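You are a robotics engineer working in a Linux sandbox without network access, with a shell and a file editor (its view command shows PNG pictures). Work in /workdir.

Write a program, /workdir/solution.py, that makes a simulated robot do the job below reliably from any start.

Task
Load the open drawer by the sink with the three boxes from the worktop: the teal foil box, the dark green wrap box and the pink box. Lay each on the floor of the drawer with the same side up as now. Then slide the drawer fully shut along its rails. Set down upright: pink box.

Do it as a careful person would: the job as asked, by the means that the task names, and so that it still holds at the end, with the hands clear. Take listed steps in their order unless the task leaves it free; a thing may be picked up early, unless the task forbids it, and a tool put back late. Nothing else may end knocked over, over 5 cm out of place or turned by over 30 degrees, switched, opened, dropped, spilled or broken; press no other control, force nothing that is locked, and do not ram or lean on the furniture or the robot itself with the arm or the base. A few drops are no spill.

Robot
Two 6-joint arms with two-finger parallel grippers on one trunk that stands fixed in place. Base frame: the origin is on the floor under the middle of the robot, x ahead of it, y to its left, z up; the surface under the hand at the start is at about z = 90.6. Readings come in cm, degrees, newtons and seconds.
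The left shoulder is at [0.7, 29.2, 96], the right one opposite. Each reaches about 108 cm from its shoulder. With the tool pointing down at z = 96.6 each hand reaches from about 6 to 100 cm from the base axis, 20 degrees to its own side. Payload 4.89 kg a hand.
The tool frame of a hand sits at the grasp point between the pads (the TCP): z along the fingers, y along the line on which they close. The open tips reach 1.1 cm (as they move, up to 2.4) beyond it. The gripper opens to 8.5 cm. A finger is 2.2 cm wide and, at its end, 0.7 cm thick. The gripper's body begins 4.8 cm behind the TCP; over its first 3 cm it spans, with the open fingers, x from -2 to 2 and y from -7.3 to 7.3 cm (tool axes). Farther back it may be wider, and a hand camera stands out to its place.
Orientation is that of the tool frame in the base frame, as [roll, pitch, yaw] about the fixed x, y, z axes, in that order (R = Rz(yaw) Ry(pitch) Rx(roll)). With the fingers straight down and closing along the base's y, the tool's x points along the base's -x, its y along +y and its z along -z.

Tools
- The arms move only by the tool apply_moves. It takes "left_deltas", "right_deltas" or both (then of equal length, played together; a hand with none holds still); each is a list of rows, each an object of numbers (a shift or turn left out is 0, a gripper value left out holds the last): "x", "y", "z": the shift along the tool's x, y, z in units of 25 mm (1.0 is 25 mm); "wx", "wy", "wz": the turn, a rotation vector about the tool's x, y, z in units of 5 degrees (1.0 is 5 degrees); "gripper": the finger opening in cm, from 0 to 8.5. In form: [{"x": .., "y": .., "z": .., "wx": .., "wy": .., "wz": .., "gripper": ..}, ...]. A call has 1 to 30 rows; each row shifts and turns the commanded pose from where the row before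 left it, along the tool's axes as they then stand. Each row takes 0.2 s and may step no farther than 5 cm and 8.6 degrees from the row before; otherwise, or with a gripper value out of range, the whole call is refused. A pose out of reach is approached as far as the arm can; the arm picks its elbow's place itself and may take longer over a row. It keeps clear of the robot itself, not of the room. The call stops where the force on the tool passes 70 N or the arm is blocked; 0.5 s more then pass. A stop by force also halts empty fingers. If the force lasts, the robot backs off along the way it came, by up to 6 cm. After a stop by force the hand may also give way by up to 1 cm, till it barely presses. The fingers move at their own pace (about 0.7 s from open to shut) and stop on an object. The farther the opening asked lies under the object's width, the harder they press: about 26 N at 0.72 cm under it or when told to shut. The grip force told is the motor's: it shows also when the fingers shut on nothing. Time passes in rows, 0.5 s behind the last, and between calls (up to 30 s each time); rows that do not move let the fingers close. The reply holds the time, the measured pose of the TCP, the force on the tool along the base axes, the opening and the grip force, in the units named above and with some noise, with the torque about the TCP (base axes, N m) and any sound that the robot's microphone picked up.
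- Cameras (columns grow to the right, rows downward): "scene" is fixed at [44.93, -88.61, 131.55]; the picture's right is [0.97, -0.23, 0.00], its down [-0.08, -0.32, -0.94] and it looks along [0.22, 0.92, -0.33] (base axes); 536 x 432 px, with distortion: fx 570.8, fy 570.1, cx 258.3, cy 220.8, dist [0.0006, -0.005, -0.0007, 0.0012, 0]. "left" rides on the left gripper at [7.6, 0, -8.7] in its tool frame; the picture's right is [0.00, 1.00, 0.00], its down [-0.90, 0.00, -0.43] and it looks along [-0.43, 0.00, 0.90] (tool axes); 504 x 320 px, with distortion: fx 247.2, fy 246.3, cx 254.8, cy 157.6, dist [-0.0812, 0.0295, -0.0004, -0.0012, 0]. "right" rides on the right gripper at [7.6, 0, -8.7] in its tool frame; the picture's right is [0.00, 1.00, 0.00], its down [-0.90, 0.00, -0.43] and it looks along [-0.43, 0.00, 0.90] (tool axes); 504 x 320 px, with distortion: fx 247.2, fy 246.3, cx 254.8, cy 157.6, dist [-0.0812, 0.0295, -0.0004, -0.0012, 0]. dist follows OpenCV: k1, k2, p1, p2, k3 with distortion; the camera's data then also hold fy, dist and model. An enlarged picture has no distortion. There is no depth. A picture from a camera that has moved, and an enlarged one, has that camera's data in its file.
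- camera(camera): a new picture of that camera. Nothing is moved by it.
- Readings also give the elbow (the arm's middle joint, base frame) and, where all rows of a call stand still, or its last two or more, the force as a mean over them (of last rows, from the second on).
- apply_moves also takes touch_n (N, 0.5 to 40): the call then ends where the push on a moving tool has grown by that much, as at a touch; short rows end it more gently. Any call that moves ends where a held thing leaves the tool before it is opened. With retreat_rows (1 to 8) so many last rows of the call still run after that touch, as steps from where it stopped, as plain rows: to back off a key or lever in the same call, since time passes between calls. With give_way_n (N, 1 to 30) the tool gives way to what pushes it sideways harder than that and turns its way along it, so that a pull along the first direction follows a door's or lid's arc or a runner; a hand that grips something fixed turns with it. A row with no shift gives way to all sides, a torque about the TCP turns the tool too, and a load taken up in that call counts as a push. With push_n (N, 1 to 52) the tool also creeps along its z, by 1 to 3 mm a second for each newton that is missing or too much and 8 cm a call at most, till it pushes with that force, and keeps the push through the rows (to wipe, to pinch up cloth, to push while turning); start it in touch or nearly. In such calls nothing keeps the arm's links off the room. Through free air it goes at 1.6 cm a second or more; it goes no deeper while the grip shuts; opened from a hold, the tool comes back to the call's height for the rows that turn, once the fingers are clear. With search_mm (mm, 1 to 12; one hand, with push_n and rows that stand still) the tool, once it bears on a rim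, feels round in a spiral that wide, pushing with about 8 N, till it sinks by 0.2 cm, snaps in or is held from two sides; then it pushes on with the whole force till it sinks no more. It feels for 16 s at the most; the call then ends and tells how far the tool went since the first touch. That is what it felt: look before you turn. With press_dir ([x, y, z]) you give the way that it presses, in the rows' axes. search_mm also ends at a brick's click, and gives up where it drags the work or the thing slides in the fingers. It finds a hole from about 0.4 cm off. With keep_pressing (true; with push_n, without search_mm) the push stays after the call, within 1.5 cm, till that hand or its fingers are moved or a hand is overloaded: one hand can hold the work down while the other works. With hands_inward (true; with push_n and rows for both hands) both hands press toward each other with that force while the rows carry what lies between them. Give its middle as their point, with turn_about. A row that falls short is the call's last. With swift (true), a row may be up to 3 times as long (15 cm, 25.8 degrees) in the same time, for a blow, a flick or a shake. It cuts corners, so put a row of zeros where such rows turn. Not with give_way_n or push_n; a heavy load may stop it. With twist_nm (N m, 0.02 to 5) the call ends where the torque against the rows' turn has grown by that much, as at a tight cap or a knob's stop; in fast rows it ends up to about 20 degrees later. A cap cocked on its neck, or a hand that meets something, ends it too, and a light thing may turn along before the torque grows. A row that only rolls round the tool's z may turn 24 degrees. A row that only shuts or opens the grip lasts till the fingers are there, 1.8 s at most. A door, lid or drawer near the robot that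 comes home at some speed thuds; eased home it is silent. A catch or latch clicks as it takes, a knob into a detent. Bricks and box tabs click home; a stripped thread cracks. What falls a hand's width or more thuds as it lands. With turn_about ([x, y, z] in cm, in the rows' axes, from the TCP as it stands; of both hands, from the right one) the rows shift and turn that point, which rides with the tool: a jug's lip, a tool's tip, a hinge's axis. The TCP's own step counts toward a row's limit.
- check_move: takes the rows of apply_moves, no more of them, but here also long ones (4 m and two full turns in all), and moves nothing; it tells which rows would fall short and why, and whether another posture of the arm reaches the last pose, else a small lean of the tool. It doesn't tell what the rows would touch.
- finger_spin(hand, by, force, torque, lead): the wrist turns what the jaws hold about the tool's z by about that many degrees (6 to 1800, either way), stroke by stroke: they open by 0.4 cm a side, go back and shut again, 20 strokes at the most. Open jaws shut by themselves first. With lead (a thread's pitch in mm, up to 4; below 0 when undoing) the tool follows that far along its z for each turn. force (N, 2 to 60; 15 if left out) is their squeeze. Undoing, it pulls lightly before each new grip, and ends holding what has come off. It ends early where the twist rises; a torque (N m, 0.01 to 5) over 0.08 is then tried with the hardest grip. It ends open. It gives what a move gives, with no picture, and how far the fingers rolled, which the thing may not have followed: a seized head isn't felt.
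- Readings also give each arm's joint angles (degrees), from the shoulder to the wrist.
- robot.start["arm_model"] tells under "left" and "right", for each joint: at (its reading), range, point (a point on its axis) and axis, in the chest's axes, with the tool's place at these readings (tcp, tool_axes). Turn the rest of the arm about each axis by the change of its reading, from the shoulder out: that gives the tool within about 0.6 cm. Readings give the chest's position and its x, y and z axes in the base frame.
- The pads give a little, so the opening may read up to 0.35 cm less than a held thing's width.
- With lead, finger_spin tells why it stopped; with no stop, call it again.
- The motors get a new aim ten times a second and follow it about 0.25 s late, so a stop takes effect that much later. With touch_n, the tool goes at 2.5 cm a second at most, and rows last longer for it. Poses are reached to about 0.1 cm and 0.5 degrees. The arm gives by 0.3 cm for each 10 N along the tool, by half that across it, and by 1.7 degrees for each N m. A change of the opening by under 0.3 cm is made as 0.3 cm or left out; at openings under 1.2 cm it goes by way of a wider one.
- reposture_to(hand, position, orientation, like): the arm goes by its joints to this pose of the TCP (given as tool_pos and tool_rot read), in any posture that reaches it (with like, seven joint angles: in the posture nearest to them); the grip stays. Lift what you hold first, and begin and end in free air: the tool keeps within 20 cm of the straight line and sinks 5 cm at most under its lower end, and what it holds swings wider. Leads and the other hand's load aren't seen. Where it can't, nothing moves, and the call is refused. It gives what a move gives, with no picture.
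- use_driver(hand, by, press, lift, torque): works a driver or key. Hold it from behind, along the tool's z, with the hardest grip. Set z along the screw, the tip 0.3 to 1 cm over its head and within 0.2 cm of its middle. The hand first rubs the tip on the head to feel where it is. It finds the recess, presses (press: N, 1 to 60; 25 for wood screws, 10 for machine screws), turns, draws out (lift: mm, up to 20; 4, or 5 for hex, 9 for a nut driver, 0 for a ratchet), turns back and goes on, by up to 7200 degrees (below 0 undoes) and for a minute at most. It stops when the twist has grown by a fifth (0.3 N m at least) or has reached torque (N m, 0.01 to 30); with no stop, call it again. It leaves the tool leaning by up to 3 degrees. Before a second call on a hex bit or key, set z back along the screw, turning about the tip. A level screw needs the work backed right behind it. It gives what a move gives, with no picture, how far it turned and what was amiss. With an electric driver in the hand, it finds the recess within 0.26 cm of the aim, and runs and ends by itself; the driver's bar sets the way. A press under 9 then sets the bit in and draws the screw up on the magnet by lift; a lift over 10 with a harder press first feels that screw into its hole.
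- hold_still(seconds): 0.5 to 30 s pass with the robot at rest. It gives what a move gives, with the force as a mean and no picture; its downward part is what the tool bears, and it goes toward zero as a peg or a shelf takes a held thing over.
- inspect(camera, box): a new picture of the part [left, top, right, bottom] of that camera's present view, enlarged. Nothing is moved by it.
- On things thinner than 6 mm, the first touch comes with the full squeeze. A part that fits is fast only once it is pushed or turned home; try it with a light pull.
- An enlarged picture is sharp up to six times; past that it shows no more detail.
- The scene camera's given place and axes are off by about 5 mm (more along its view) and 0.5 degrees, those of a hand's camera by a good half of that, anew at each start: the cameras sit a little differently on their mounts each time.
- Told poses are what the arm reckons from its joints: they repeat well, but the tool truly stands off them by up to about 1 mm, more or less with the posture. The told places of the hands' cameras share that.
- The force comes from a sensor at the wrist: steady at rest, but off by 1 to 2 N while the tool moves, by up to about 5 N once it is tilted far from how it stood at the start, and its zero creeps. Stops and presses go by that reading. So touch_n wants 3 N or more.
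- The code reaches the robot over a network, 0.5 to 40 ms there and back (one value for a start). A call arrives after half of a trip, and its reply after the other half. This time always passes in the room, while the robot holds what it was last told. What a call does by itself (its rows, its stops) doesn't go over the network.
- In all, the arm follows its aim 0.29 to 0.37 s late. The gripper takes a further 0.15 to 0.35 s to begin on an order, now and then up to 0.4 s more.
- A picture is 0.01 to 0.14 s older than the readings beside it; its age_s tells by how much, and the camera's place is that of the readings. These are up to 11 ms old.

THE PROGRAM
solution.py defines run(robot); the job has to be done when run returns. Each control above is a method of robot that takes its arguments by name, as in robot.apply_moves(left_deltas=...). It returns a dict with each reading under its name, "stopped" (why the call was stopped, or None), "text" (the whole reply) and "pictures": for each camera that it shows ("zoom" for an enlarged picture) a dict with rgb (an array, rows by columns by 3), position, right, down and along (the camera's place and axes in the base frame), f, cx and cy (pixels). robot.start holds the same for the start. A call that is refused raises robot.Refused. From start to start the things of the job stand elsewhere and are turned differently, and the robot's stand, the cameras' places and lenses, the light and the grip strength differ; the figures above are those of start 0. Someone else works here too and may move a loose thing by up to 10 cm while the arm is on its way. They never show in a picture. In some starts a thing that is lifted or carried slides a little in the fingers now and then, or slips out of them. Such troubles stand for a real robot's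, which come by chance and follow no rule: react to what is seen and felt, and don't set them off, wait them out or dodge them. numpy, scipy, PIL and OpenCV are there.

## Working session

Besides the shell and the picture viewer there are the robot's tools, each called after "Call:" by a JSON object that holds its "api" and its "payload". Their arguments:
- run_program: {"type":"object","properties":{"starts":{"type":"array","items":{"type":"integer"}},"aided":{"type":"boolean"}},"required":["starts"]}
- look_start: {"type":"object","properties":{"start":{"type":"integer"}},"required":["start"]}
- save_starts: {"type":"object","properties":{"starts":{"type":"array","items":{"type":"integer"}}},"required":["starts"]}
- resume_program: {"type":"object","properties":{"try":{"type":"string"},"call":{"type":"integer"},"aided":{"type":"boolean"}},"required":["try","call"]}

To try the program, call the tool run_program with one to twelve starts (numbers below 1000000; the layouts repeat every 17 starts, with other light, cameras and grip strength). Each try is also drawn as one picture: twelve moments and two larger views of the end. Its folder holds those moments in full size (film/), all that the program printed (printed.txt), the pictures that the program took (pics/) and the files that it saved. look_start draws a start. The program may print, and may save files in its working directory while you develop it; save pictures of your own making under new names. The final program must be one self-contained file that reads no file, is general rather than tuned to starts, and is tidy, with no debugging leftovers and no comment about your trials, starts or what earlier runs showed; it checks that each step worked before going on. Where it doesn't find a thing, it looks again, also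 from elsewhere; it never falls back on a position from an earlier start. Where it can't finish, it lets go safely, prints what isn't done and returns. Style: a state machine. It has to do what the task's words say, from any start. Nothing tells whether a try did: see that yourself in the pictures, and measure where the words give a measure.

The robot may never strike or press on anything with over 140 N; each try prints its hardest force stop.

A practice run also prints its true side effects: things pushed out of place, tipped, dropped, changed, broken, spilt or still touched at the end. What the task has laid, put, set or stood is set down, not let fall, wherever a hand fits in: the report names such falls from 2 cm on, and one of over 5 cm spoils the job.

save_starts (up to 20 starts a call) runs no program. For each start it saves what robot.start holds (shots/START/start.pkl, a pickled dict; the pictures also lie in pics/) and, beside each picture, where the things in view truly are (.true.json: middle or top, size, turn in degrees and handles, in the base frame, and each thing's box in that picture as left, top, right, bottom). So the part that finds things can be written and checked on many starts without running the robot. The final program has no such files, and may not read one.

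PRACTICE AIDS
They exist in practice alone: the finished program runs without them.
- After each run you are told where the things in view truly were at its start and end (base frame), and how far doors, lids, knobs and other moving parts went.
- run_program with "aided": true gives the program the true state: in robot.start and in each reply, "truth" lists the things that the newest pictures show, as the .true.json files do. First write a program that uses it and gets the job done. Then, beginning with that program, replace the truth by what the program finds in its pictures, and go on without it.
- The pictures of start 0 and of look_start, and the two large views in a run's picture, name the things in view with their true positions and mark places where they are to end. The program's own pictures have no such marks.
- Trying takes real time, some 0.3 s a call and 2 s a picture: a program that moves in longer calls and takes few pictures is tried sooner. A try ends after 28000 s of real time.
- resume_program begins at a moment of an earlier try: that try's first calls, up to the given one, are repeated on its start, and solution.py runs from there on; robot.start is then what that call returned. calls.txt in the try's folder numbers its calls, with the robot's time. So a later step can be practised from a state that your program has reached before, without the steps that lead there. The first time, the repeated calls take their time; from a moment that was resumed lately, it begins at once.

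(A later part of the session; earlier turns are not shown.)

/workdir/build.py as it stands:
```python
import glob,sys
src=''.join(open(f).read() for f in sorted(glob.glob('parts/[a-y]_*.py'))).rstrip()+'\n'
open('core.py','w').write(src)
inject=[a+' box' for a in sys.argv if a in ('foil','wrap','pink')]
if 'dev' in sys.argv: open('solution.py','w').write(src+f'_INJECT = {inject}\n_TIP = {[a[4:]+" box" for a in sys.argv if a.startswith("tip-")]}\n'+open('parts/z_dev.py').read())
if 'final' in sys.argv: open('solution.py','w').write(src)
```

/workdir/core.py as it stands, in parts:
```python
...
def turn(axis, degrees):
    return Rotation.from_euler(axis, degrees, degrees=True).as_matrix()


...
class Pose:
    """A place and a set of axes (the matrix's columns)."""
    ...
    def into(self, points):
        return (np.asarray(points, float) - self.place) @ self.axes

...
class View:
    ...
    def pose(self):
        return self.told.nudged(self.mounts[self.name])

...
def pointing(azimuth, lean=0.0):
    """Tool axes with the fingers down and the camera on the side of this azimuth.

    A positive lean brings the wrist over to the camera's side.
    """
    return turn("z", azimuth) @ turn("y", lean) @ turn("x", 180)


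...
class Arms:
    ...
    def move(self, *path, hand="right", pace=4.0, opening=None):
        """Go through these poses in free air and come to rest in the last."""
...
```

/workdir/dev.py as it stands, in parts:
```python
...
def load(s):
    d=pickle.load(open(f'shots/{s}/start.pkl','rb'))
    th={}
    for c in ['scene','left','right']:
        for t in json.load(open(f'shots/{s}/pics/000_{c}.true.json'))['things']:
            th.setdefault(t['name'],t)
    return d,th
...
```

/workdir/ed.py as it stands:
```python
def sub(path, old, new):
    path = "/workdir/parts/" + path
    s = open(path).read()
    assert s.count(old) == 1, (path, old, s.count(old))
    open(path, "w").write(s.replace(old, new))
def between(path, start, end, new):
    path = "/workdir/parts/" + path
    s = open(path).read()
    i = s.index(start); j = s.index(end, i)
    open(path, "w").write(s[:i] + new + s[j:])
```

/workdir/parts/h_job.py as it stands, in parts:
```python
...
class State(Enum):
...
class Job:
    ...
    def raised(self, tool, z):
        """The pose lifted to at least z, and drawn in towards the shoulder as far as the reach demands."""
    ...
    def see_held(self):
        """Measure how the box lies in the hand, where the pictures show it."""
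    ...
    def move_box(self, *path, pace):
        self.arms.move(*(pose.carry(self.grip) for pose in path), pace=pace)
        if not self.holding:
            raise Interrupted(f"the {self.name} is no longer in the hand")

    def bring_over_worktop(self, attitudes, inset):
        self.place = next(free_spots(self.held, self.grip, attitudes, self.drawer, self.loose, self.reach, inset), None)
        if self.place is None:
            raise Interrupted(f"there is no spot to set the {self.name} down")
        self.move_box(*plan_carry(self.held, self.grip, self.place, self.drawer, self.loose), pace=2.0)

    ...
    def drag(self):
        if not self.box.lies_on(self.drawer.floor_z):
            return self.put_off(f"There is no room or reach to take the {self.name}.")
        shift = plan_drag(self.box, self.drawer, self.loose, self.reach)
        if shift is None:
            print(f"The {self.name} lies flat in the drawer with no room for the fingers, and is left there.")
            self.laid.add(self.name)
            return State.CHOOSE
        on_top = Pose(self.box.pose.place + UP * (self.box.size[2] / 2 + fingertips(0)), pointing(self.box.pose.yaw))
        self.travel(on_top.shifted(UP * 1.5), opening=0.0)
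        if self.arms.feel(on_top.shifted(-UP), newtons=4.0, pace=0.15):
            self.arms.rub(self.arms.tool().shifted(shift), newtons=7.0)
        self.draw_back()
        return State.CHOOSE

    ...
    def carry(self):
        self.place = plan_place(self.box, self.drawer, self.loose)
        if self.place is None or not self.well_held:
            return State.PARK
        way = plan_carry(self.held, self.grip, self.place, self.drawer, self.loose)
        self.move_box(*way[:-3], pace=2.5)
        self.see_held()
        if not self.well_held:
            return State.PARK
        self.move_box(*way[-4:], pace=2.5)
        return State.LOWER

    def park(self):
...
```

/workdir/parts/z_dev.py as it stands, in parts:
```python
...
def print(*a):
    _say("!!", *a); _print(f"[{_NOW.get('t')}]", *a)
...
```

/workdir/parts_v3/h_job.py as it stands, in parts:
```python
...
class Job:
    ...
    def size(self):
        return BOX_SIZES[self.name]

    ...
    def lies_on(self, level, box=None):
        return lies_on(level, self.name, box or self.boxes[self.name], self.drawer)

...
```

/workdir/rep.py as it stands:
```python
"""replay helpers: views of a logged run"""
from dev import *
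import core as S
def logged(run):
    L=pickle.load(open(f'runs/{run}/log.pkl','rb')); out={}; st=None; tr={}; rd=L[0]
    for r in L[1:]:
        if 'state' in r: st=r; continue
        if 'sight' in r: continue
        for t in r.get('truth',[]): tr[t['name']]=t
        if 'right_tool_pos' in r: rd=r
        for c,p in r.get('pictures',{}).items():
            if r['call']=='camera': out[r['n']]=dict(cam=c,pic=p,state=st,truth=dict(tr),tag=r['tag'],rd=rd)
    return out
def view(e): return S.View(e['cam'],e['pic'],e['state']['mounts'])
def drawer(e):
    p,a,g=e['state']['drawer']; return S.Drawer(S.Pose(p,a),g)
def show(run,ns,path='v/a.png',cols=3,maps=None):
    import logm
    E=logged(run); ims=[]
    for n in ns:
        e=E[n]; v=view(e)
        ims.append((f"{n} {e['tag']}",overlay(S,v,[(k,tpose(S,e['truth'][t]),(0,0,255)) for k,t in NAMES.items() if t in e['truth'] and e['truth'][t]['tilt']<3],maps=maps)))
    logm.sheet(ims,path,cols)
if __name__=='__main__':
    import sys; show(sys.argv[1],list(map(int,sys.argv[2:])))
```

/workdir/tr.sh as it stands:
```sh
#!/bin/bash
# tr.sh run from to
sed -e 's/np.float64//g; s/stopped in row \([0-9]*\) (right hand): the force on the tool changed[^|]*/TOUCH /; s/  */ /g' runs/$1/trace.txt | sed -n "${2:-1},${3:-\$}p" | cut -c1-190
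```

Call:
{"api": "run_program", "payload": {"starts": [56,57], "aided": true}}

```text
start 56: the program ran to its end; ended at 414 s after 267 calls; force stops 0; side effects: none; picture: runs/018_start56/film.png
truly, at the start (base frame, cm): foil box middle [84.1, -10.9, 93.9], turned -32.0 degrees; wrap cabinet drawer inside top [62.8, -2.2, 73.2], turned -135.0 degrees; wrap box middle [98.9, -10.7, 93.9], turned 135.0 degrees; zip bags box middle [68.1, -37.7, 95.4], turned -72.0 degrees; wrap cabinet drawer middle [60.0, 0.6, 77.0], slid to 39.0 (shut 0.0, open 40.0); lemon end middle [82.9, -31.5, 93.0], turned 135.0 degrees; scrap bowl middle [84.4, -33.0, 93.5], turned 135.0 degrees; carrot top middle [83.8, -35.0, 93.0], turned 135.0 degrees
truly, at the end (base frame, cm): foil box middle [82.9, -33.0, 75.7], turned -135.0 degrees; wrap box middle [93.7, -22.5, 75.7], turned 45.0 degrees; zip bags box middle [88.3, -27.7, 77.2], turned -45.0 degrees; wrap cabinet drawer middle [87.6, -27.0, 77.0], slid to -0.0 (shut 0.0, open 40.0); scrap bowl middle [84.4, -33.0, 93.5], turned 135.0 degrees
truly, parts that move: wrap cabinet drawer slides from 0 (shut) to 400 (open) mm: 390 at the start, -0 to 390 on the way, -0 at the end; tray cabinet drawer slides from 0 (shut) to 400 (open) mm: 0 at the start, 0 to 0 on the way, 0 at the end; wrap cabinet door turns from 0 (shut) to 100 (open) degrees: 0 at the start, 0 to 0 on the way, 0 at the end; syrup pump slides from 0 (shut) to 13 (open) mm: -0 at the start, -0 to -0 on the way, -0 at the end; kitchen tap spout turns from 0 (shut) to 60 (open) degrees: 0 at the start, 0 to 0 on the way, 0 at the end
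[49.2] FIND: the right hand fell short of its goal
[95.8] FIND: the right hand fell short of its goal
[142.0] FIND: the right hand fell short of its goal
[190.0] FIND: the right hand fell short of its goal
[413.9] All three boxes are in the drawer and it is shut.

start 57: the program ran to its end; ended at 393 s after 245 calls; force stops 0; side effects: none; picture: runs/018_start57/film.png
truly, at the start (base frame, cm): foil box middle [75.6, -11.0, 93.9], turned 131.0 degrees; wrap cabinet drawer inside top [55.7, -2.2, 73.2], turned -135.0 degrees; wrap box middle [92.6, -10.0, 93.9], turned 135.0 degrees; zip bags box middle [62.9, -40.8, 95.4], turned -157.0 degrees; wrap cabinet drawer middle [52.9, 0.6, 77.0], slid to 39.0 (shut 0.0, open 40.0); lemon end middle [76.6, -30.8, 93.0], turned 135.0 degrees; carrot top middle [77.5, -34.3, 93.0], turned 135.0 degrees; scrap bowl middle [78.1, -32.2, 93.5], turned 135.0 degrees; cucumber end middle [80.1, -31.7, 93.0], turned 135.0 degrees
truly, at the end (base frame, cm): foil box middle [76.2, -33.4, 75.7], turned 45.0 degrees; wrap box middle [86.9, -22.8, 75.7], turned 45.0 degrees; zip bags box middle [81.4, -28.1, 77.2], turned 135.0 degrees; wrap cabinet drawer middle [80.5, -27.0, 77.0], slid to 0.0 (shut 0.0, open 40.0); lemon end middle [76.6, -30.8, 93.0], turned 135.0 degrees; scrap bowl middle [78.1, -32.2, 93.5], turned 135.0 degrees; cucumber end middle [80.1, -31.7, 93.0], turned 135.0 degrees
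truly, parts that move: wrap cabinet drawer slides from 0 (shut) to 400 (open) mm: 390 at the start, -0 to 390 on the way, 0 at the end; tray cabinet drawer slides from 0 (shut) to 400 (open) mm: 0 at the start, 0 to 0 on the way, 0 at the end; wrap cabinet door turns from 0 (shut) to 100 (open) degrees: 0 at the start, 0 to 0 on the way, 0 at the end; syrup pump slides from 0 (shut) to 13 (open) mm: -0 at the start, -0 to -0 on the way, -0 at the end; kitchen tap spout turns from 0 (shut) to 60 (open) degrees: 0 at the start, 0 to 0 on the way, 0 at the end
[392.8] All three boxes are in the drawer and it is shut.
```

```bash
cd /workdir && python3 - <<'EOF'
from ed import *
sub('h_job.py','''            self.laid.add(self.name)
            return State.CHECK
        return State.CHOOSE
''','''            self.laid.add(self.name)
            return State.CHECK
        tool = self.arms.tool()
        self.arms.move(self.raised(Pose(tool.place, pointing(tool.yaw)), self.safe_z))
        return State.CHOOSE
''')
EOF
cp -r parts parts_v4; python3 build.py dev && python3 -c "import solution"
```

```text
(no output)
```

Call:
{"api": "run_program", "payload": {"starts": [58,59,60,61,62,63,64,65,66,67,68,69], "aided": true}}

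```text
start 58: the program ran to its end; ended at 225 s after 132 calls; force stops 0; side effects: none; picture: runs/019_start58/film.png
truly, at the start (base frame, cm): foil box middle [81.4, -13.8, 93.9], turned 129.0 degrees; wrap cabinet drawer inside top [62.8, -2.2, 73.2], turned -135.0 degrees; wrap box middle [99.5, -10.1, 93.9], turned 135.0 degrees; zip bags box middle [68.0, -37.7, 95.4], turned -37.0 degrees; wrap cabinet drawer middle [60.0, 0.6, 77.0], slid to 39.0 (shut 0.0, open 40.0); lemon end middle [83.5, -30.9, 93.0], turned 135.0 degrees; scrap bowl middle [85.0, -32.4, 93.5], turned 135.0 degrees; carrot top middle [84.4, -34.4, 93.0], turned 135.0 degrees; cucumber end middle [87.0, -31.9, 93.0], turned 135.0 degrees
truly, at the end (base frame, cm): foil box middle [83.3, -33.2, 75.7], turned 45.0 degrees; wrap box middle [93.9, -22.7, 75.7], turned 45.0 degrees; zip bags box middle [88.6, -28.1, 77.2], turned -45.0 degrees; wrap cabinet drawer middle [87.6, -27.0, 77.0], slid to -0.0 (shut 0.0, open 40.0); scrap bowl middle [85.0, -32.4, 93.5], turned 135.0 degrees; carrot top middle [84.4, -34.4, 93.0], turned 135.0 degrees
truly, parts that move: wrap cabinet drawer slides from 0 (shut) to 400 (open) mm: 390 at the start, -0 to 390 on the way, -0 at the end; tray cabinet drawer slides from 0 (shut) to 400 (open) mm: 0 at the start, 0 to 0 on the way, 0 at the end; wrap cabinet door turns from 0 (shut) to 100 (open) degrees: 0 at the start, 0 to 0 on the way, 0 at the end; syrup pump slides from 0 (shut) to 13 (open) mm: -0 at the start, -0 to -0 on the way, -0 at the end
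[225.1] All three boxes are in the drawer and it is shut.

start 59: the program ran to its end; ended at 251 s after 148 calls; force stops 0; side effects: none; picture: runs/019_start59/film.png
truly, at the start (base frame, cm): foil box middle [79.8, -15.0, 93.9], turned 135.0 degrees; wrap cabinet drawer inside top [55.7, -2.2, 73.2], turned -135.0 degrees; wrap box middle [92.8, -9.7, 93.9], turned 135.0 degrees; zip bags box middle [63.5, -38.3, 95.4], turned 135.0 degrees; wrap cabinet drawer middle [52.9, 0.6, 77.0], slid to 39.0 (shut 0.0, open 40.0); lemon end middle [76.9, -30.5, 93.0], turned 135.0 degrees; carrot top middle [77.8, -34.0, 93.0], turned 135.0 degrees; scrap bowl middle [78.3, -32.0, 93.5], turned 135.0 degrees; cucumber end middle [80.4, -31.4, 93.0], turned 135.0 degrees
truly, at the end (base frame, cm): foil box middle [76.3, -33.5, 75.7], turned 45.0 degrees; wrap box middle [86.9, -22.9, 75.7], turned 45.0 degrees; zip bags box middle [81.8, -28.2, 77.2], turned 135.0 degrees; wrap cabinet drawer middle [80.5, -27.0, 77.0], slid to 0.0 (shut 0.0, open 40.0); scrap bowl middle [78.3, -32.0, 93.5], turned 135.0 degrees
truly, parts that move: wrap cabinet drawer slides from 0 (shut) to 400 (open) mm: 390 at the start, -0 to 390 on the way, 0 at the end; tray cabinet drawer slides from 0 (shut) to 400 (open) mm: 0 at the start, 0 to 0 on the way, 0 at the end; wrap cabinet door turns from 0 (shut) to 100 (open) degrees: 0 at the start, 0 to 0 on the way, 0 at the end; syrup pump slides from 0 (shut) to 13 (open) mm: -0 at the start, -0 to -0 on the way, -0 at the end; kitchen tap spout turns from 0 (shut) to 60 (open) degrees: 0 at the start, 0 to 0 on the way, 0 at the end
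[250.6] All three boxes are in the drawer and it is shut.

start 60: the program ran to its end; ended at 235 s after 136 calls; force stops 0; side effects: none; picture: runs/019_start60/film.png
truly, at the start (base frame, cm): foil box middle [82.9, -4.5, 93.9], turned -36.0 degrees; wrap cabinet drawer inside top [59.2, 1.4, 73.2], turned -135.0 degrees; wrap box middle [96.0, -6.5, 93.9], turned 135.0 degrees; zip bags box middle [64.4, -37.7, 95.4], turned -123.0 degrees; wrap cabinet drawer middle [56.5, 4.1, 77.0], slid to 39.0 (shut 0.0, open 40.0); carrot top middle [81.0, -30.8, 93.0], turned 135.0 degrees; lemon end middle [80.0, -27.3, 93.0], turned 135.0 degrees; scrap bowl middle [81.5, -28.8, 93.5], turned 135.0 degrees; cucumber end middle [83.6, -28.3, 93.0], turned 135.0 degrees; kitchen tap spout middle [64.5, -78.6, 113.9], turned to 0.0 degrees (shut 0.0, open 60.0)
truly, at the end (base frame, cm): foil box middle [80.0, -29.8, 75.7], turned -136.0 degrees; wrap box middle [90.9, -18.9, 75.7], turned 45.0 degrees; zip bags box middle [85.7, -24.3, 77.2], turned 135.0 degrees; wrap cabinet drawer middle [84.1, -23.5, 77.0], slid to 0.0 (shut 0.0, open 40.0); scrap bowl middle [81.5, -28.8, 93.5], turned 135.0 degrees; cucumber end middle [83.6, -28.3, 93.0], turned 135.0 degrees; carrot top middle [81.0, -30.8, 93.0], turned 135.0 degrees
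truly, parts that move: wrap cabinet drawer slides from 0 (shut) to 400 (open) mm: 390 at the start, -0 to 390 on the way, 0 at the end; kitchen tap spout turns from 0 (shut) to 60 (open) degrees: 0 at the start, 0 to 0 on the way, 0 at the end; tray cabinet drawer slides from 0 (shut) to 400 (open) mm: 0 at the start, 0 to 0 on the way, 0 at the end; wrap cabinet door turns from 0 (shut) to 100 (open) degrees: 0 at the start, 0 to 0 on the way, 0 at the end; syrup pump slides from 0 (shut) to 13 (open) mm: -0 at the start, -0 to -0 on the way, -0 at the end
[235.2] All three boxes are in the drawer and it is shut.

start 61: the program ran to its end; ended at 248 s after 151 calls; force stops 0; side effects: none; picture: runs/019_start61/film.png
truly, at the start (base frame, cm): foil box middle [77.6, -17.1, 93.9], turned 135.0 degrees; wrap cabinet drawer inside top [55.7, -2.2, 73.2], turned -135.0 degrees; wrap box middle [90.7, -11.8, 93.9], turned 135.0 degrees; zip bags box middle [61.5, -41.6, 95.4], turned -16.0 degrees; wrap cabinet drawer middle [52.9, 0.6, 77.0], slid to 39.0 (shut 0.0, open 40.0); lemon end middle [74.7, -32.6, 93.0], turned 135.0 degrees; scrap bowl middle [76.2, -34.1, 93.5], turned 135.0 degrees; carrot top middle [75.7, -36.1, 93.0], turned 135.0 degrees; cucumber end middle [78.3, -33.6, 93.0], turned 135.0 degrees
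truly, at the end (base frame, cm): foil box middle [76.1, -33.3, 75.7], turned 45.0 degrees; wrap box middle [87.0, -22.8, 75.7], turned 45.0 degrees; zip bags box middle [81.6, -27.9, 77.2], turned -45.0 degrees; wrap cabinet drawer middle [80.5, -27.0, 77.0], slid to 0.0 (shut 0.0, open 40.0); lemon end middle [74.7, -32.6, 93.0], turned 135.0 degrees; scrap bowl middle [76.2, -34.1, 93.5], turned 135.0 degrees; cucumber end middle [78.3, -33.6, 93.0], turned 135.0 degrees
truly, parts that move: wrap cabinet drawer slides from 0 (shut) to 400 (open) mm: 390 at the start, -0 to 390 on the way, 0 at the end; tray cabinet drawer slides from 0 (shut) to 400 (open) mm: 0 at the start, 0 to 0 on the way, 0 at the end; wrap cabinet door turns from 0 (shut) to 100 (open) degrees: 0 at the start, 0 to 0 on the way, 0 at the end; syrup pump slides from 0 (shut) to 13 (open) mm: -0 at the start, -0 to -0 on the way, -0 at the end; kitchen tap spout turns from 0 (shut) to 60 (open) degrees: 0 at the start, 0 to 0 on the way, 0 at the end
[248.4] All three boxes are in the drawer and it is shut.

start 62: the program ran to its end; ended at 246 s after 147 calls; force stops 0; side effects: none; picture: runs/019_start62/film.png
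truly, at the start (base frame, cm): foil box middle [77.5, -17.3, 93.9], turned 135.0 degrees; wrap cabinet drawer inside top [55.7, -2.2, 73.2], turned -135.0 degrees; wrap box middle [90.6, -12.0, 93.9], turned 135.0 degrees; zip bags box middle [60.4, -40.3, 95.4], turned -15.0 degrees; wrap cabinet drawer middle [52.9, 0.6, 77.0], slid to 39.0 (shut 0.0, open 40.0); carrot top middle [75.5, -36.3, 93.0], turned 135.0 degrees; lemon end middle [74.6, -32.7, 93.0], turned 135.0 degrees; scrap bowl middle [76.1, -34.2, 93.5], turned 135.0 degrees; cucumber end middle [78.1, -33.7, 93.0], turned 135.0 degrees; kitchen tap spout middle [61.0, -82.2, 113.9], turned to 0.0 degrees (shut 0.0, open 60.0)
truly, at the end (base frame, cm): foil box middle [76.5, -33.6, 75.7], turned 45.0 degrees; wrap box middle [87.0, -22.8, 75.7], turned 45.0 degrees; zip bags box middle [81.9, -28.3, 77.2], turned -45.0 degrees; wrap cabinet drawer middle [80.5, -27.0, 77.0], slid to 0.0 (shut 0.0, open 40.0); scrap bowl middle [76.1, -34.2, 93.5], turned 135.0 degrees
truly, parts that move: wrap cabinet drawer slides from 0 (shut) to 400 (open) mm: 390 at the start, -0 to 390 on the way, 0 at the end; kitchen tap spout turns from 0 (shut) to 60 (open) degrees: 0 at the start, 0 to 0 on the way, 0 at the end; tray cabinet drawer slides from 0 (shut) to 400 (open) mm: 0 at the start, 0 to 0 on the way, 0 at the end; wrap cabinet door turns from 0 (shut) to 100 (open) degrees: 0 at the start, 0 to 0 on the way, 0 at the end; syrup pump slides from 0 (shut) to 13 (open) mm: -0 at the start, -0 to -0 on the way, -0 at the end
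[246.1] All three boxes are in the drawer and it is shut.

start 63: the program ran to its end; ended at 303 s after 182 calls; force stops 0; side effects: none; picture: runs/019_start63/film.png
truly, at the start (base frame, cm): foil box middle [86.1, -15.8, 93.9], turned 135.0 degrees; wrap cabinet drawer inside top [62.8, -2.2, 73.2], turned -135.0 degrees; wrap box middle [99.1, -10.5, 93.9], turned 135.0 degrees; zip bags box middle [66.8, -41.1, 95.4], turned 132.0 degrees; wrap cabinet drawer middle [60.0, 0.6, 77.0], slid to 39.0 (shut 0.0, open 40.0); lemon end middle [83.2, -31.3, 93.0], turned 135.0 degrees; carrot top middle [84.1, -34.8, 93.0], turned 135.0 degrees; scrap bowl middle [84.6, -32.7, 93.5], turned 135.0 degrees; cucumber end middle [86.7, -32.2, 93.0], turned 135.0 degrees
truly, at the end (base frame, cm): foil box middle [83.5, -33.6, 75.7], turned 45.0 degrees; wrap box middle [94.2, -23.1, 75.7], turned 45.0 degrees; zip bags box middle [88.8, -28.4, 77.2], turned -45.0 degrees; wrap cabinet drawer middle [87.6, -27.0, 77.0], slid to -0.0 (shut 0.0, open 40.0); scrap bowl middle [84.6, -32.7, 93.5], turned 135.0 degrees
truly, parts that move: wrap cabinet drawer slides from 0 (shut) to 400 (open) mm: 390 at the start, -0 to 390 on the way, -0 at the end; tray cabinet drawer slides from 0 (shut) to 400 (open) mm: 0 at the start, 0 to 0 on the way, 0 at the end; wrap cabinet door turns from 0 (shut) to 100 (open) degrees: 0 at the start, 0 to 0 on the way, 0 at the end; syrup pump slides from 0 (shut) to 13 (open) mm: -0 at the start, -0 to -0 on the way, -0 at the end; kitchen tap spout turns from 0 (shut) to 60 (open) degrees: 0 at the start, 0 to 0 on the way, 0 at the end
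[303.2] All three boxes are in the drawer and it is shut.

start 64: the program ran to its end; ended at 248 s after 149 calls; force stops 0; side effects: none; picture: runs/019_start64/film.png
truly, at the start (base frame, cm): foil box middle [80.4, -14.4, 93.9], turned 135.0 degrees; wrap cabinet drawer inside top [55.7, -2.2, 73.2], turned -135.0 degrees; wrap box middle [93.5, -9.1, 93.9], turned 135.0 degrees; zip bags box middle [61.6, -40.4, 95.4], turned 28.0 degrees; wrap cabinet drawer middle [52.9, 0.6, 77.0], slid to 39.0 (shut 0.0, open 40.0); lemon end middle [77.5, -29.8, 93.0], turned 135.0 degrees; carrot top middle [78.4, -33.4, 93.0], turned 135.0 degrees; scrap bowl middle [79.0, -31.3, 93.5], turned 135.0 degrees; cucumber end middle [81.0, -30.8, 93.0], turned 135.0 degrees
truly, at the end (base frame, cm): foil box middle [76.0, -33.1, 75.7], turned 45.0 degrees; wrap box middle [86.5, -22.5, 75.7], turned 45.0 degrees; zip bags box middle [81.3, -27.8, 77.2], turned -45.0 degrees; wrap cabinet drawer middle [80.5, -27.0, 77.0], slid to 0.0 (shut 0.0, open 40.0); lemon end middle [77.5, -29.8, 93.0], turned 135.0 degrees; scrap bowl middle [79.0, -31.3, 93.5], turned 135.0 degrees; cucumber end middle [81.0, -30.8, 93.0], turned 135.0 degrees
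truly, parts that move: wrap cabinet drawer slides from 0 (shut) to 400 (open) mm: 390 at the start, -0 to 390 on the way, 0 at the end; tray cabinet drawer slides from 0 (shut) to 400 (open) mm: 0 at the start, 0 to 0 on the way, 0 at the end; wrap cabinet door turns from 0 (shut) to 100 (open) degrees: 0 at the start, 0 to 0 on the way, 0 at the end; syrup pump slides from 0 (shut) to 13 (open) mm: -0 at the start, -0 to -0 on the way, -0 at the end; kitchen tap spout turns from 0 (shut) to 60 (open) degrees: 0 at the start, 0 to 0 on the way, 0 at the end
[247.8] All three boxes are in the drawer and it is shut.

start 65: the program ran to its end; ended at 225 s after 132 calls; force stops 0; side effects: none; picture: runs/019_start65/film.png
truly, at the start (base frame, cm): foil box middle [83.4, -14.9, 93.9], turned 141.0 degrees; wrap cabinet drawer inside top [59.2, -5.7, 73.2], turned -135.0 degrees; wrap box middle [95.0, -14.6, 93.9], turned 135.0 degrees; zip bags box middle [62.1, -43.6, 95.4], turned -76.0 degrees; wrap cabinet drawer middle [56.5, -3.0, 77.0], slid to 39.0 (shut 0.0, open 40.0); lemon end middle [79.1, -35.4, 93.0], turned 135.0 degrees; carrot top middle [80.0, -38.9, 93.0], turned 135.0 degrees; scrap bowl middle [80.5, -36.8, 93.5], turned 135.0 degrees
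truly, at the end (base frame, cm): foil box middle [79.7, -36.7, 75.7], turned 45.0 degrees; wrap box middle [90.4, -26.1, 75.7], turned 44.0 degrees; zip bags box middle [85.3, -31.5, 77.2], turned 135.0 degrees; wrap cabinet drawer middle [84.1, -30.5, 77.0], slid to 0.0 (shut 0.0, open 40.0); scrap bowl middle [80.5, -36.8, 93.5], turned 135.0 degrees
truly, parts that move: wrap cabinet drawer slides from 0 (shut) to 400 (open) mm: 390 at the start, -0 to 390 on the way, 0 at the end; tray cabinet drawer slides from 0 (shut) to 400 (open) mm: 0 at the start, 0 to 0 on the way, 0 at the end; wrap cabinet door turns from 0 (shut) to 100 (open) degrees: 0 at the start, 0 to 0 on the way, 0 at the end; syrup pump slides from 0 (shut) to 13 (open) mm: -0 at the start, -0 to -0 on the way, -0 at the end; kitchen tap spout turns from 0 (shut) to 60 (open) degrees: 0 at the start, 0 to 0 on the way, 0 at the end
[224.9] All three boxes are in the drawer and it is shut.

start 66: the program ran to its end; ended at 320 s after 205 calls; force stops 0; side effects: none; picture: runs/019_start66/film.png
truly, at the start (base frame, cm): foil box middle [79.1, -15.7, 93.9], turned 135.0 degrees; wrap cabinet drawer inside top [55.7, -2.2, 73.2], turned -135.0 degrees; wrap box middle [92.1, -10.4, 93.9], turned 135.0 degrees; zip bags box middle [60.0, -38.5, 95.4], turned -33.0 degrees; wrap cabinet drawer middle [52.9, 0.6, 77.0], slid to 39.0 (shut 0.0, open 40.0); lemon end middle [76.2, -31.2, 93.0], turned 135.0 degrees; scrap bowl middle [77.6, -32.7, 93.5], turned 135.0 degrees; carrot top middle [77.1, -34.7, 93.0], turned 135.0 degrees; cucumber end middle [79.7, -32.1, 93.0], turned 135.0 degrees
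truly, at the end (base frame, cm): foil box middle [76.3, -33.6, 75.7], turned 45.0 degrees; wrap box middle [86.9, -22.9, 75.7], turned 45.0 degrees; zip bags box middle [81.5, -28.2, 77.2], turned -45.0 degrees; wrap cabinet drawer middle [80.5, -27.0, 77.0], slid to 0.0 (shut 0.0, open 40.0); lemon end middle [76.2, -31.2, 93.0], turned 135.0 degrees; scrap bowl middle [77.6, -32.7, 93.5], turned 135.0 degrees; cucumber end middle [79.7, -32.1, 93.0], turned 135.0 degrees; carrot top middle [77.1, -34.7, 93.0], turned 135.0 degrees
truly, parts that move: wrap cabinet drawer slides from 0 (shut) to 400 (open) mm: 390 at the start, -0 to 390 on the way, 0 at the end; tray cabinet drawer slides from 0 (shut) to 400 (open) mm: 0 at the start, 0 to 0 on the way, 0 at the end; wrap cabinet door turns from 0 (shut) to 100 (open) degrees: 0 at the start, 0 to 0 on the way, 0 at the end; syrup pump slides from 0 (shut) to 13 (open) mm: -0 at the start, -0 to -0 on the way, -0 at the end; kitchen tap spout turns from 0 (shut) to 60 (open) degrees: 0 at the start, 0 to 0 on the way, 0 at the end
[319.6] All three boxes are in the drawer and it is shut.

start 67: the program ran to its end; ended at 260 s after 150 calls; force stops 0; side effects: none; picture: runs/019_start67/film.png
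truly, at the start (base frame, cm): foil box middle [84.9, -16.9, 93.9], turned 135.0 degrees; wrap cabinet drawer inside top [62.8, -2.2, 73.2], turned -135.0 degrees; wrap box middle [98.0, -11.6, 93.9], turned 135.0 degrees; zip bags box middle [68.3, -42.1, 95.4], turned 96.0 degrees; wrap cabinet drawer middle [60.0, 0.6, 77.0], slid to 39.0 (shut 0.0, open 40.0); lemon end middle [82.0, -32.4, 93.0], turned 135.0 degrees; scrap bowl middle [83.5, -33.9, 93.5], turned 135.0 degrees; carrot top middle [83.0, -35.9, 93.0], turned 135.0 degrees; cucumber end middle [85.5, -33.3, 93.0], turned 135.0 degrees
truly, at the end (base frame, cm): foil box middle [83.4, -33.5, 75.7], turned 45.0 degrees; wrap box middle [94.0, -22.9, 75.7], turned 45.0 degrees; zip bags box middle [88.6, -28.1, 77.2], turned -45.0 degrees; wrap cabinet drawer middle [87.6, -27.0, 77.0], slid to 0.0 (shut 0.0, open 40.0); lemon end middle [82.0, -32.4, 93.0], turned 135.0 degrees; scrap bowl middle [83.5, -33.9, 93.5], turned 135.0 degrees; cucumber end middle [85.5, -33.3, 93.0], turned 135.0 degrees
truly, parts that move: wrap cabinet drawer slides from 0 (shut) to 400 (open) mm: 390 at the start, -0 to 390 on the way, 0 at the end; tray cabinet drawer slides from 0 (shut) to 400 (open) mm: 0 at the start, 0 to 0 on the way, 0 at the end; wrap cabinet door turns from 0 (shut) to 100 (open) degrees: 0 at the start, 0 to 0 on the way, 0 at the end; syrup pump slides from 0 (shut) to 13 (open) mm: -0 at the start, -0 to -0 on the way, -0 at the end; kitchen tap spout turns from 0 (shut) to 60 (open) degrees: 0 at the start, 0 to 0 on the way, 0 at the end
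[260.1] All three boxes are in the drawer and it is shut.

start 68: the program ran to its end; ended at 252 s after 148 calls; force stops 0; side effects: none; picture: runs/019_start68/film.png
truly, at the start (base frame, cm): foil box middle [82.8, -12.0, 93.9], turned 135.0 degrees; wrap cabinet drawer inside top [55.7, -2.2, 73.2], turned -135.0 degrees; wrap box middle [95.9, -6.6, 93.9], turned 135.0 degrees; zip bags box middle [62.9, -37.1, 95.4], turned -28.0 degrees; wrap cabinet drawer middle [52.9, 0.6, 77.0], slid to 39.0 (shut 0.0, open 40.0); lemon end middle [79.9, -27.4, 93.0], turned 135.0 degrees; scrap bowl middle [81.4, -28.9, 93.5], turned 135.0 degrees; carrot top middle [80.8, -30.9, 93.0], turned 135.0 degrees; cucumber end middle [83.4, -28.4, 93.0], turned 135.0 degrees
truly, at the end (base frame, cm): foil box middle [76.6, -33.7, 75.7], turned 45.0 degrees; wrap box middle [87.3, -23.2, 75.7], turned 45.0 degrees; zip bags box middle [81.9, -28.4, 77.2], turned -45.0 degrees; wrap cabinet drawer middle [80.5, -27.0, 77.0], slid to 0.0 (shut 0.0, open 40.0); scrap bowl middle [81.4, -28.9, 93.5], turned 135.0 degrees; cucumber end middle [83.4, -28.4, 93.0], turned 135.0 degrees; carrot top middle [80.8, -30.9, 93.0], turned 135.0 degrees
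truly, parts that move: wrap cabinet drawer slides from 0 (shut) to 400 (open) mm: 390 at the start, -0 to 390 on the way, 0 at the end; tray cabinet drawer slides from 0 (shut) to 400 (open) mm: 0 at the start, 0 to 0 on the way, 0 at the end; wrap cabinet door turns from 0 (shut) to 100 (open) degrees: 0 at the start, 0 to 0 on the way, 0 at the end; syrup pump slides from 0 (shut) to 13 (open) mm: -0 at the start, -0 to -0 on the way, -0 at the end
[252.1] All three boxes are in the drawer and it is shut.

start 69: the program ran to its end; ended at 257 s after 148 calls; force stops 0; side effects: none; picture: runs/019_start69/film.png
truly, at the start (base frame, cm): foil box middle [82.2, -12.6, 93.9], turned 135.0 degrees; wrap cabinet drawer inside top [59.2, 1.4, 73.2], turned -135.0 degrees; wrap box middle [95.2, -7.3, 93.9], turned 135.0 degrees; zip bags box middle [62.9, -35.3, 95.4], turned -88.0 degrees; wrap cabinet drawer middle [56.5, 4.1, 77.0], slid to 39.0 (shut 0.0, open 40.0); lemon end middle [79.3, -28.1, 93.0], turned 135.0 degrees; scrap bowl middle [80.8, -29.6, 93.5], turned 135.0 degrees; carrot top middle [80.2, -31.6, 93.0], turned 135.0 degrees; cucumber end middle [82.8, -29.0, 93.0], turned 135.0 degrees
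truly, at the end (base frame, cm): foil box middle [79.4, -29.5, 75.7], turned 45.0 degrees; wrap box middle [90.0, -18.9, 75.7], turned 45.0 degrees; zip bags box middle [84.6, -24.0, 77.2], turned 135.0 degrees; wrap cabinet drawer middle [84.1, -23.5, 77.0], slid to 0.0 (shut 0.0, open 40.0); scrap bowl middle [80.8, -29.6, 93.5], turned 135.0 degrees
truly, parts that move: wrap cabinet drawer slides from 0 (shut) to 400 (open) mm: 390 at the start, -0 to 390 on the way, 0 at the end; tray cabinet drawer slides from 0 (shut) to 400 (open) mm: 0 at the start, 0 to 0 on the way, 0 at the end; wrap cabinet door turns from 0 (shut) to 100 (open) degrees: 0 at the start, 0 to 0 on the way, 0 at the end; syrup pump slides from 0 (shut) to 13 (open) mm: -0 at the start, -0 to -0 on the way, -0 at the end; kitchen tap spout turns from 0 (shut) to 60 (open) degrees: 0 at the start, 0 to 0 on the way, 0 at the end
[257.0] All three boxes are in the drawer and it is shut.
```

```bash
cd /workdir && cat scan.py | head -40; python3 scan.py 019 2>&1 | cut -c1-200; for s in 63 66; do ./tr.sh 019_start$s | grep -E "^[A-Z]|likeness|!!" | tr '\n' ';' | sed 's/ box//g'; echo; done
```

```text
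import pickle,sys,glob,numpy as np
from scipy.spatial.transform import Rotation as R
np.set_printoptions(suppress=True,precision=1,linewidth=200)
N={"foil box": "foil box", "wrap box": "wrap box", "pink box": "zip bags box"}
for run in sorted(sum([glob.glob(f'runs/{a}*') for a in sys.argv[1:]],[])):
    try: L=pickle.load(open(run+'/log.pkl','rb'))
    except Exception: continue
    last={}; rel=None; out=[]; pf=0
    for r in L[1:]:
        if 'right_tool_pos' not in r or 'truth' not in r: continue
        name=N.get(r['tag'].split(' ',1)[1]); held=r['right_finger_force']>3 and r['right_finger_gap']>3
        T={}
        for t in r['truth']:
            if t['name'] in N.values() and t['centre'][2]>60: T[t['name']]=t
        if name in T and held:
            q=(np.array(T[name]['centre'])-r['right_tool_pos'])@R.from_euler('xyz',r['right_tool_rot'],degrees=True).as_matrix()
            if rel is not None and np.linalg.norm(q-rel)>.45: out.append(f"slid {name[:4]} call {r['n']} {r['tag'].split()[0]} {q-rel} tilt {T[name]['tilt']}")
            rel=q
        else: rel=None
        for n,t in T.items():
            if n in last and not(n==name and (held)) and np.linalg.norm(np.array(t['centre'])-last[n])>1.5 and not r['tag'].startswith('push'):
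                out.append(f"moved {n[:4]} call {r['n']} {r['tag']} {np.array(t['centre'])-last[n]} tilt {t['tilt']}")
            last[n]=np.array(t['centre'])
        if r['stopped'] and 'as much as' not in r['stopped']: out.append(f"call {r['n']} {r['stopped'][:90]}")
        if r.get('heard') and r['heard']!='click': out.append(f"call {r['n']} heard {r['heard']}")
    print(run[5:],'; '.join(out))
019_start58 
019_start59 
019_start60 slid foil call 27 carry [-0.5 -0.2  2. ] tilt 7; moved wrap call 49 grasp wrap box [3.6 4.7 0. ] tilt 0; slid wrap call 81 carry [-0.  -0.1  0.8] tilt 0
019_start61 moved wrap call 65 grasp wrap box [1.3 5.1 0. ] tilt 0
019_start62 
019_start63 moved zip  call 115 grasp pink box [-0.5  5.1  0. ] tilt 0; slid zip  call 128 carry [0.1 0.  1.5] tilt 0; slid zip  call 160 carry [0.1 0.  0.8] tilt 0
019_start64 
019_start65 
019_start66 slid foil call 43 carry [ 0.  -0.   0.6] tilt 1; slid foil call 50 lower [ 0.  -0.   0.7] tilt 1; slid wrap call 91 carry [-1.6  0.   2.1] tilt 0; slid wrap call 119 carry [-0.4  0.1  1.9]
019_start67 
019_start68 slid foil call 43 carry [ 0.  -0.1  0.7] tilt 0; slid wrap call 93 carry [-0.  -0.   0.6] tilt 0
019_start69 slid foil call 43 carry [-0.1 -0.   0.6] tilt 0
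SURVEY None;CHOOSE None;FIND foil;GRASP foil;SLIDE foil;GRASP foil;CARRY foil;LOWER foil;CHECK foil;CHOOSE foil;FIND wrap;GRASP wrap;SLIDE wrap;GRASP wrap;CARRY wrap;LOWER wrap;CHECK wrap;CHOOSE wrap;FIND pink;GRASP pink;CARRY pink;PARK pink;LOWER pink;CHOOSE pink;FIND pink;GRASP pink;CARRY pink;LOWER pink;CHECK pink;CHOOSE pink;PUSH_SHUT pink;!! All threees are in the drawer and it is shut.;
SURVEY None;CHOOSE None;FIND foil;GRASP foil;SLIDE foil;GRASP foil;CARRY foil;LOWER foil;CHECK foil;CHOOSE foil;FIND wrap;GRASP wrap;SLIDE wrap;GRASP wrap;CARRY wrap;PARK wrap;LOWER wrap;CHOOSE wrap;FIND wrap;GRASP wrap;CARRY wrap;PARK wrap;LOWER wrap;CHOOSE wrap;FIND wrap;GRASP wrap;CARRY wrap;LOWER wrap;CHECK wrap;CHOOSE wrap;FIND pink;GRASP pink;CARRY pink;LOWER pink;CHECK pink;CHOOSE pink;PUSH_SHUT pink;!! All threees are in the drawer and it is shut.;
```

```bash
cd /workdir && python3 - <<'EOF'
from rep import *
L=pickle.load(open('runs/019_start60/log.pkl','rb')); print([k for k in L[0]]); print(L[0].get('text','')[:300])
EOF
./tr.sh 019_start60 18 50 | cut -c1-170; n=$(grep -n "^PARK" runs/019_start66/trace.txt | head -1 | cut -d: -f1); ./tr.sh 019_start66 $((n-8)) $((n+12)) | cut -c1-170
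```

```text
['stopped', 'text', 'time', 'left_tool_pos', 'left_tool_rot', 'left_force', 'left_torque', 'left_finger_gap', 'left_finger_force', 'left_joint angles', 'left_elbow', 'right_tool_pos', 'right_tool_rot', 'right_force', 'right_torque', 'right_finger_gap', 'right_finger_force', 'right_joint angles', 'right_elbow', 'chest position', 'chest axes', 'truth', 'pictures', 'arm_model']
time: 0.0
left_tool_pos: [37.6, 9.51, 123.64]
left_tool_rot: [180.0, 0.0, -180.0]
left_force: [0.0, 0.0, 0.0]
left_torque: [0.0, 0.0, 0.0]
left_finger_gap: 8.53
left_finger_force: 0.1
left_joint angles: [28.6, -6.4, 0.0, 82.1, 75.8, 90.0, 28.6]
left_elbow: [1.49, 43.6, 138.18]
right_tool_pos: [61.88
 12 t20.2 16r [-20.27 -9.59 33.35] [180.0, 0.3, -126.2] F [-0.2, -0.8, -0.4] gap 7.52 0.2 | [-20.79 -12.45 20.64] -36.0 0
 sight_near foil box [-20.92 -12.33 20.73] [-0.03 0.02 99.16] r0.82 s0.89 err [-0.15 -0.1 0.08 0.3 ] ttilt 0
 plan_grasp (0.0, 0, 7.5)
 15 t21.8 4r [-20.21 -10.38 32.23] [-179.9, -0.4, -125.7] F [0.7, -0.5, 0.3] gap 7.52 0.1 | [-20.79 -12.45 20.64] -36.0 0
 16 t24.6 11r 7.0 [-20.95 -12.38 27.85] [180.0, 0.3, -125.7] F [-0.7, -1.2, -0.3] gap 7.52 0.0 | [-20.79 -12.45 20.64] -36.0 0
 sight_near foil box [-21.02 -12.01 20.74] [-0.03 0.03 99.09] r0.82 s0.77 err [-0.47 -0.16 0.1 0.22] ttilt 0
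 19 t26.3 4r [-20.95 -12.36 27.74] [180.0, 0.3, -125.7] F [-0.4, -0.7, -0.1] gap 7.52 0.1 | [-20.79 -12.45 20.64] -36.0 0
 20 t31.3 22r 5.0 [-20.93 -12.32 21.42] [179.7, -0.1, -125.7] F [0.2, -0.7, 0.6] gap 7.52 0.0 | [-20.79 -12.45 20.64] -36.0 0
 21 t33.8 3r [-20.96 -12.27 21.46] [179.8, -0.3, -125.8] F [0.0, 0.1, 0.9] gap 4.92 13.5 | [-20.86 -12.38 20.64] -36.0 0
 sight_near foil box [-21.09 -12.01 20.65] [-0.27 0.04 99.05] r0.72 s0.81 err [-0.4 -0.16 0.01 0.18] ttilt 0
CARRY foil box
 plan_place [3.25 7.5 2.5 ]
 plan_carry ['[-21.09 -12.01 22.72]', '[-21.09 -9. 22.72]', '[-19.87 -8.18 22.72]', '[-7.7 0.07 22.71]', '[ 3.25 7.5 22.7 ]']
 24 t35.9 6r [-20.96 -9.29 23.5 ] [179.9, -0.3, -125.8] F [-0.2, 0.4, -2.5] gap 4.92 13.5 | [-20.86 -9.41 22.64] -36.0 0
 sight_near foil box [-21.12 -9.03 22.71] [-0.19 0.09 98.97] r0.77 s0.83 err [-0.42 -0.2 0.07 0.1 ] ttilt 0
 27 t41.1 22r [ 2.99 7.37 23.4 ] [-179.8, -0.5, 135.5] F [-0.1, -0.4, -1.8] gap 4.96 15.8 | [ 2.38 7.5 20.54] -134.0 7
LOWER foil box
 sight_near foil box [ 2.58 7.41 20.76] [0.35 6. 0.92] r0.85 s0.92 err [-0.2 0.09 0.22 0.05] ttilt 7
 30 t44.0 10r [ 3.35 7.39 13.67] [179.7, -6.2, 134.5] F [-0.7, -0.3, -2.7] gap 4.96 15.6 | [ 3.08 7.5 10.74] -135.0 2
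 sight_near foil box [ 3.2 7.45 11.13] [-0.16 0.39 0.08] r0.75 s0.81 err [-0.11 0.05 0.38 0.21] ttilt 2
 33 t45.6 4r [ 3.37 7.49 13.72] [180.0, -6.9, 134.5] F [-0.8, -0.4, -2.0] gap 4.96 16.0 | [ 3.15 7.57 10.84] -135.0 2
 34 t49.6 17r 7.0 [3.4 7.47 6.2 ] [179.6, -6.7, 134.0] F [-0.4, 0.5, -1.4] gap 4.92 14.4 | [3.08 7.5 3.14] -136.0 0
 35 t51.4 19r 4.0 [3.44 7.47 5.53] [179.8, -6.4, 134.0] F [-0.4, -1.0, -1.8] gap 4.92 14.4 TOUCH | [3.15 7.43 2.54] -136.0 0
 36 t53.2 3r [3.43 7.48 5.53] [179.8, -6.4, 134.0] F [-0.8, -1.0, 0.3] gap 6.08 0.0 | [3.15 7.43 2.44] -136.0 0
 37 t55.3 7r [ 2.77 7.46 11.98] [179.8, -6.4, 134.0] F [-0.6, -0.3, 0.2] gap 6.08 0.1 | [3.15 7.43 2.44] -136.0 0
CHECK foil box
 38 t58.3 12r [ 1.93 -0.02 41.02] [-179.8, -11.8, 135.0] F [-1.3, -0.2, -0.5] gap 6.08 0.0 | [3.15 7.43 2.44] -136.0 0
 39 t59.9 3r [ 1.94 -0.03 41.03] [-179.9, -11.8, 135.5] F [-1.1, -0.2, -0.2] gap 8.53 0.2 | [3.15 7.43 2.44] -136.0 0
 fit_drawer (array([59.37, 1.35, 73.22]), 135.1, (-13.58), (0.61))
 sight_flat foil box [3.01 7.45 2.5 ] [ 0.01 0. -0.53] r0.83 s0.61 err [ 0.14 -0.02 0.06 0.6 ] ttilt 0
CHOOSE foil box
FIND wrap box
 42 t62.7 9r [-17.58 -1.83 46.62] [-179.9, 9.8, 134.8] F [0.4, -0.3, -0.3] gap 8.53 0.0 | [-31.49 -20.28 20.64] 135.0 0
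 87 t127.2 22r 5.0 [-24.01 -13.86 21.25] [-179.7, 0.3, -135.4] F [0.1, 0.4, 0.6] gap 7.49 0.0 | [-23.98 -14.05 20.61] 135.0 0
 88 t129.1 3r [-24.02 -13.86 21.26] [-179.7, 0.3, -135.4] F [0.5, -0.3, 0.9] gap 4.93 9.9 | [-23.98 -14.05 20.61] 135.0 0
 sight_near wrap box [-23.91 -13.96 20.67] [ 0.36 0.01 89.5 ] r0.85 s0.82 err [ 0.09 -0.08 0.06 -0.59] ttilt 0
CARRY wrap box
 plan_place [ 3.3 -7.5 2.5]
 plan_carry ['[-23.91 -13.96 22.72]', '[-23.91 -9. 22.72]', '[-22.55 -8.92 22.72]', '[-8.94 -8.18 22.71]', '[ 3.3 -7.5 22.7]']
 91 t131.7 6r [-23.98 -8.93 23.34] [180.0, 0.3, -135.3] F [1.1, -1.5, 0.0] gap 4.93 9.5 | [-23.92 -10.72 20.61] 135.0 0
 sight_near wrap box [-23.87 -10.71 20.65] [ 0.09 0.04 89.52] r0.86 s0.86 err [ 0.01 -0.05 0.04 -0.56] ttilt 0
PARK wrap box
 plan_carry ['[-23.87 -10.71 22.72]', '[-23.87 -10.68 22.72]', '[-23.89 -10.32 22.71]', '[-23.9 -10. 22.7]']
 94 t133.4 5r [-24.05 -8.21 25.33] [-180.0, 0.1, -135.4] F [-0.5, 0.5, -2.1] gap 4.93 9.3 | [-23.99 -9.95 22.61] 135.0 0
LOWER wrap box
 sight_near wrap box [-23.94 -9.93 22.66] [ 0.12 -0.2 89.41] r0.87 s0.84 err [ 0.02 -0.05 0.06 -0.67] ttilt 0
 97 t135.0 4r [-23.93 -8.28 25.36] [180.0, 0.5, -135.4] F [0.5, 0.0, -1.6] gap 4.93 9.9 | [-23.92 -10.02 22.61] 135.0 0
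 98 t136.1 2r 7.0 [-24.01 -8.29 24.58] [180.0, 0.5, -135.4] F [0.5, -0.3, -1.5] gap 4.93 10.0 | [-23.99 -10.09 21.81] 135.0 0
 99 t138.4 19r 4.0 [-24.04 -8.25 23.35] [180.0, 0.4, -135.1] F [0.1, 0.7, -1.6] gap 4.93 9.6 TOUCH | [-24.06 -10.02 20.61] 135.0 0
 100 t139.8 3r [-24.04 -8.24 23.35] [179.9, 0.4, -135.1] F [0.3, 0.7, 0.6] gap 6.08 0.1 | [-24.06 -10.02 20.61] 135.0 0
 101 t141.8 7r [-24.04 -8.21 29.86] [179.9, 0.4, -135.1] F [0.6, 0.2, 0.8] gap 6.08 0.0 | [-24.06 -10.02 20.61] 135.0 0
 102 t143.2 4r [-24.06 -8.27 32.2 ] [-180.0, -0.1, -135.1] F [0.5, 0.4, 0.3] gap 6.08 0.0 | [-24.06 -10.02 20.61] 135.0 0
CHOOSE wrap box
FIND wrap box
```

```bash
cd /workdir && python3 - <<'EOF'
from ed import *
sub('h_job.py','''        self.move_box(*way[:-3], pace=2.5)
        self.see_held()
        if not self.well_held:
            return State.PARK
        self.move_box(*way[-4:], pace=2.5)
        return State.LOWER
''','''        for corner in way[:-3]:
            self.move_box(corner, pace=2.5)
            self.see_held()
            if not self.well_held:
                self.place = self.footing()
                return State.LOWER if self.place else State.PARK
        self.move_box(*way[-4:], pace=2.5)
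        return State.LOWER
''')
sub('h_job.py','''    def bring_over_worktop(self''','''    def footing(self):
        """Where the held box would lie, if it has slid back down onto the worktop; else None."""
        box, drawer = self.held, self.drawer
        if box.lies_on(drawer.worktop_z) and drawer.pose.into(box.pose.place)[0] < drawer.edge - 3:
            return Pose(np.append(box.pose.place[:2], drawer.worktop_z + box.size[2] / 2), turn("z", box.pose.yaw))
        return None

    def bring_over_worktop(self''')
EOF
python3 build.py dev && python3 -c "import solution"
```

```text
(no output)
```

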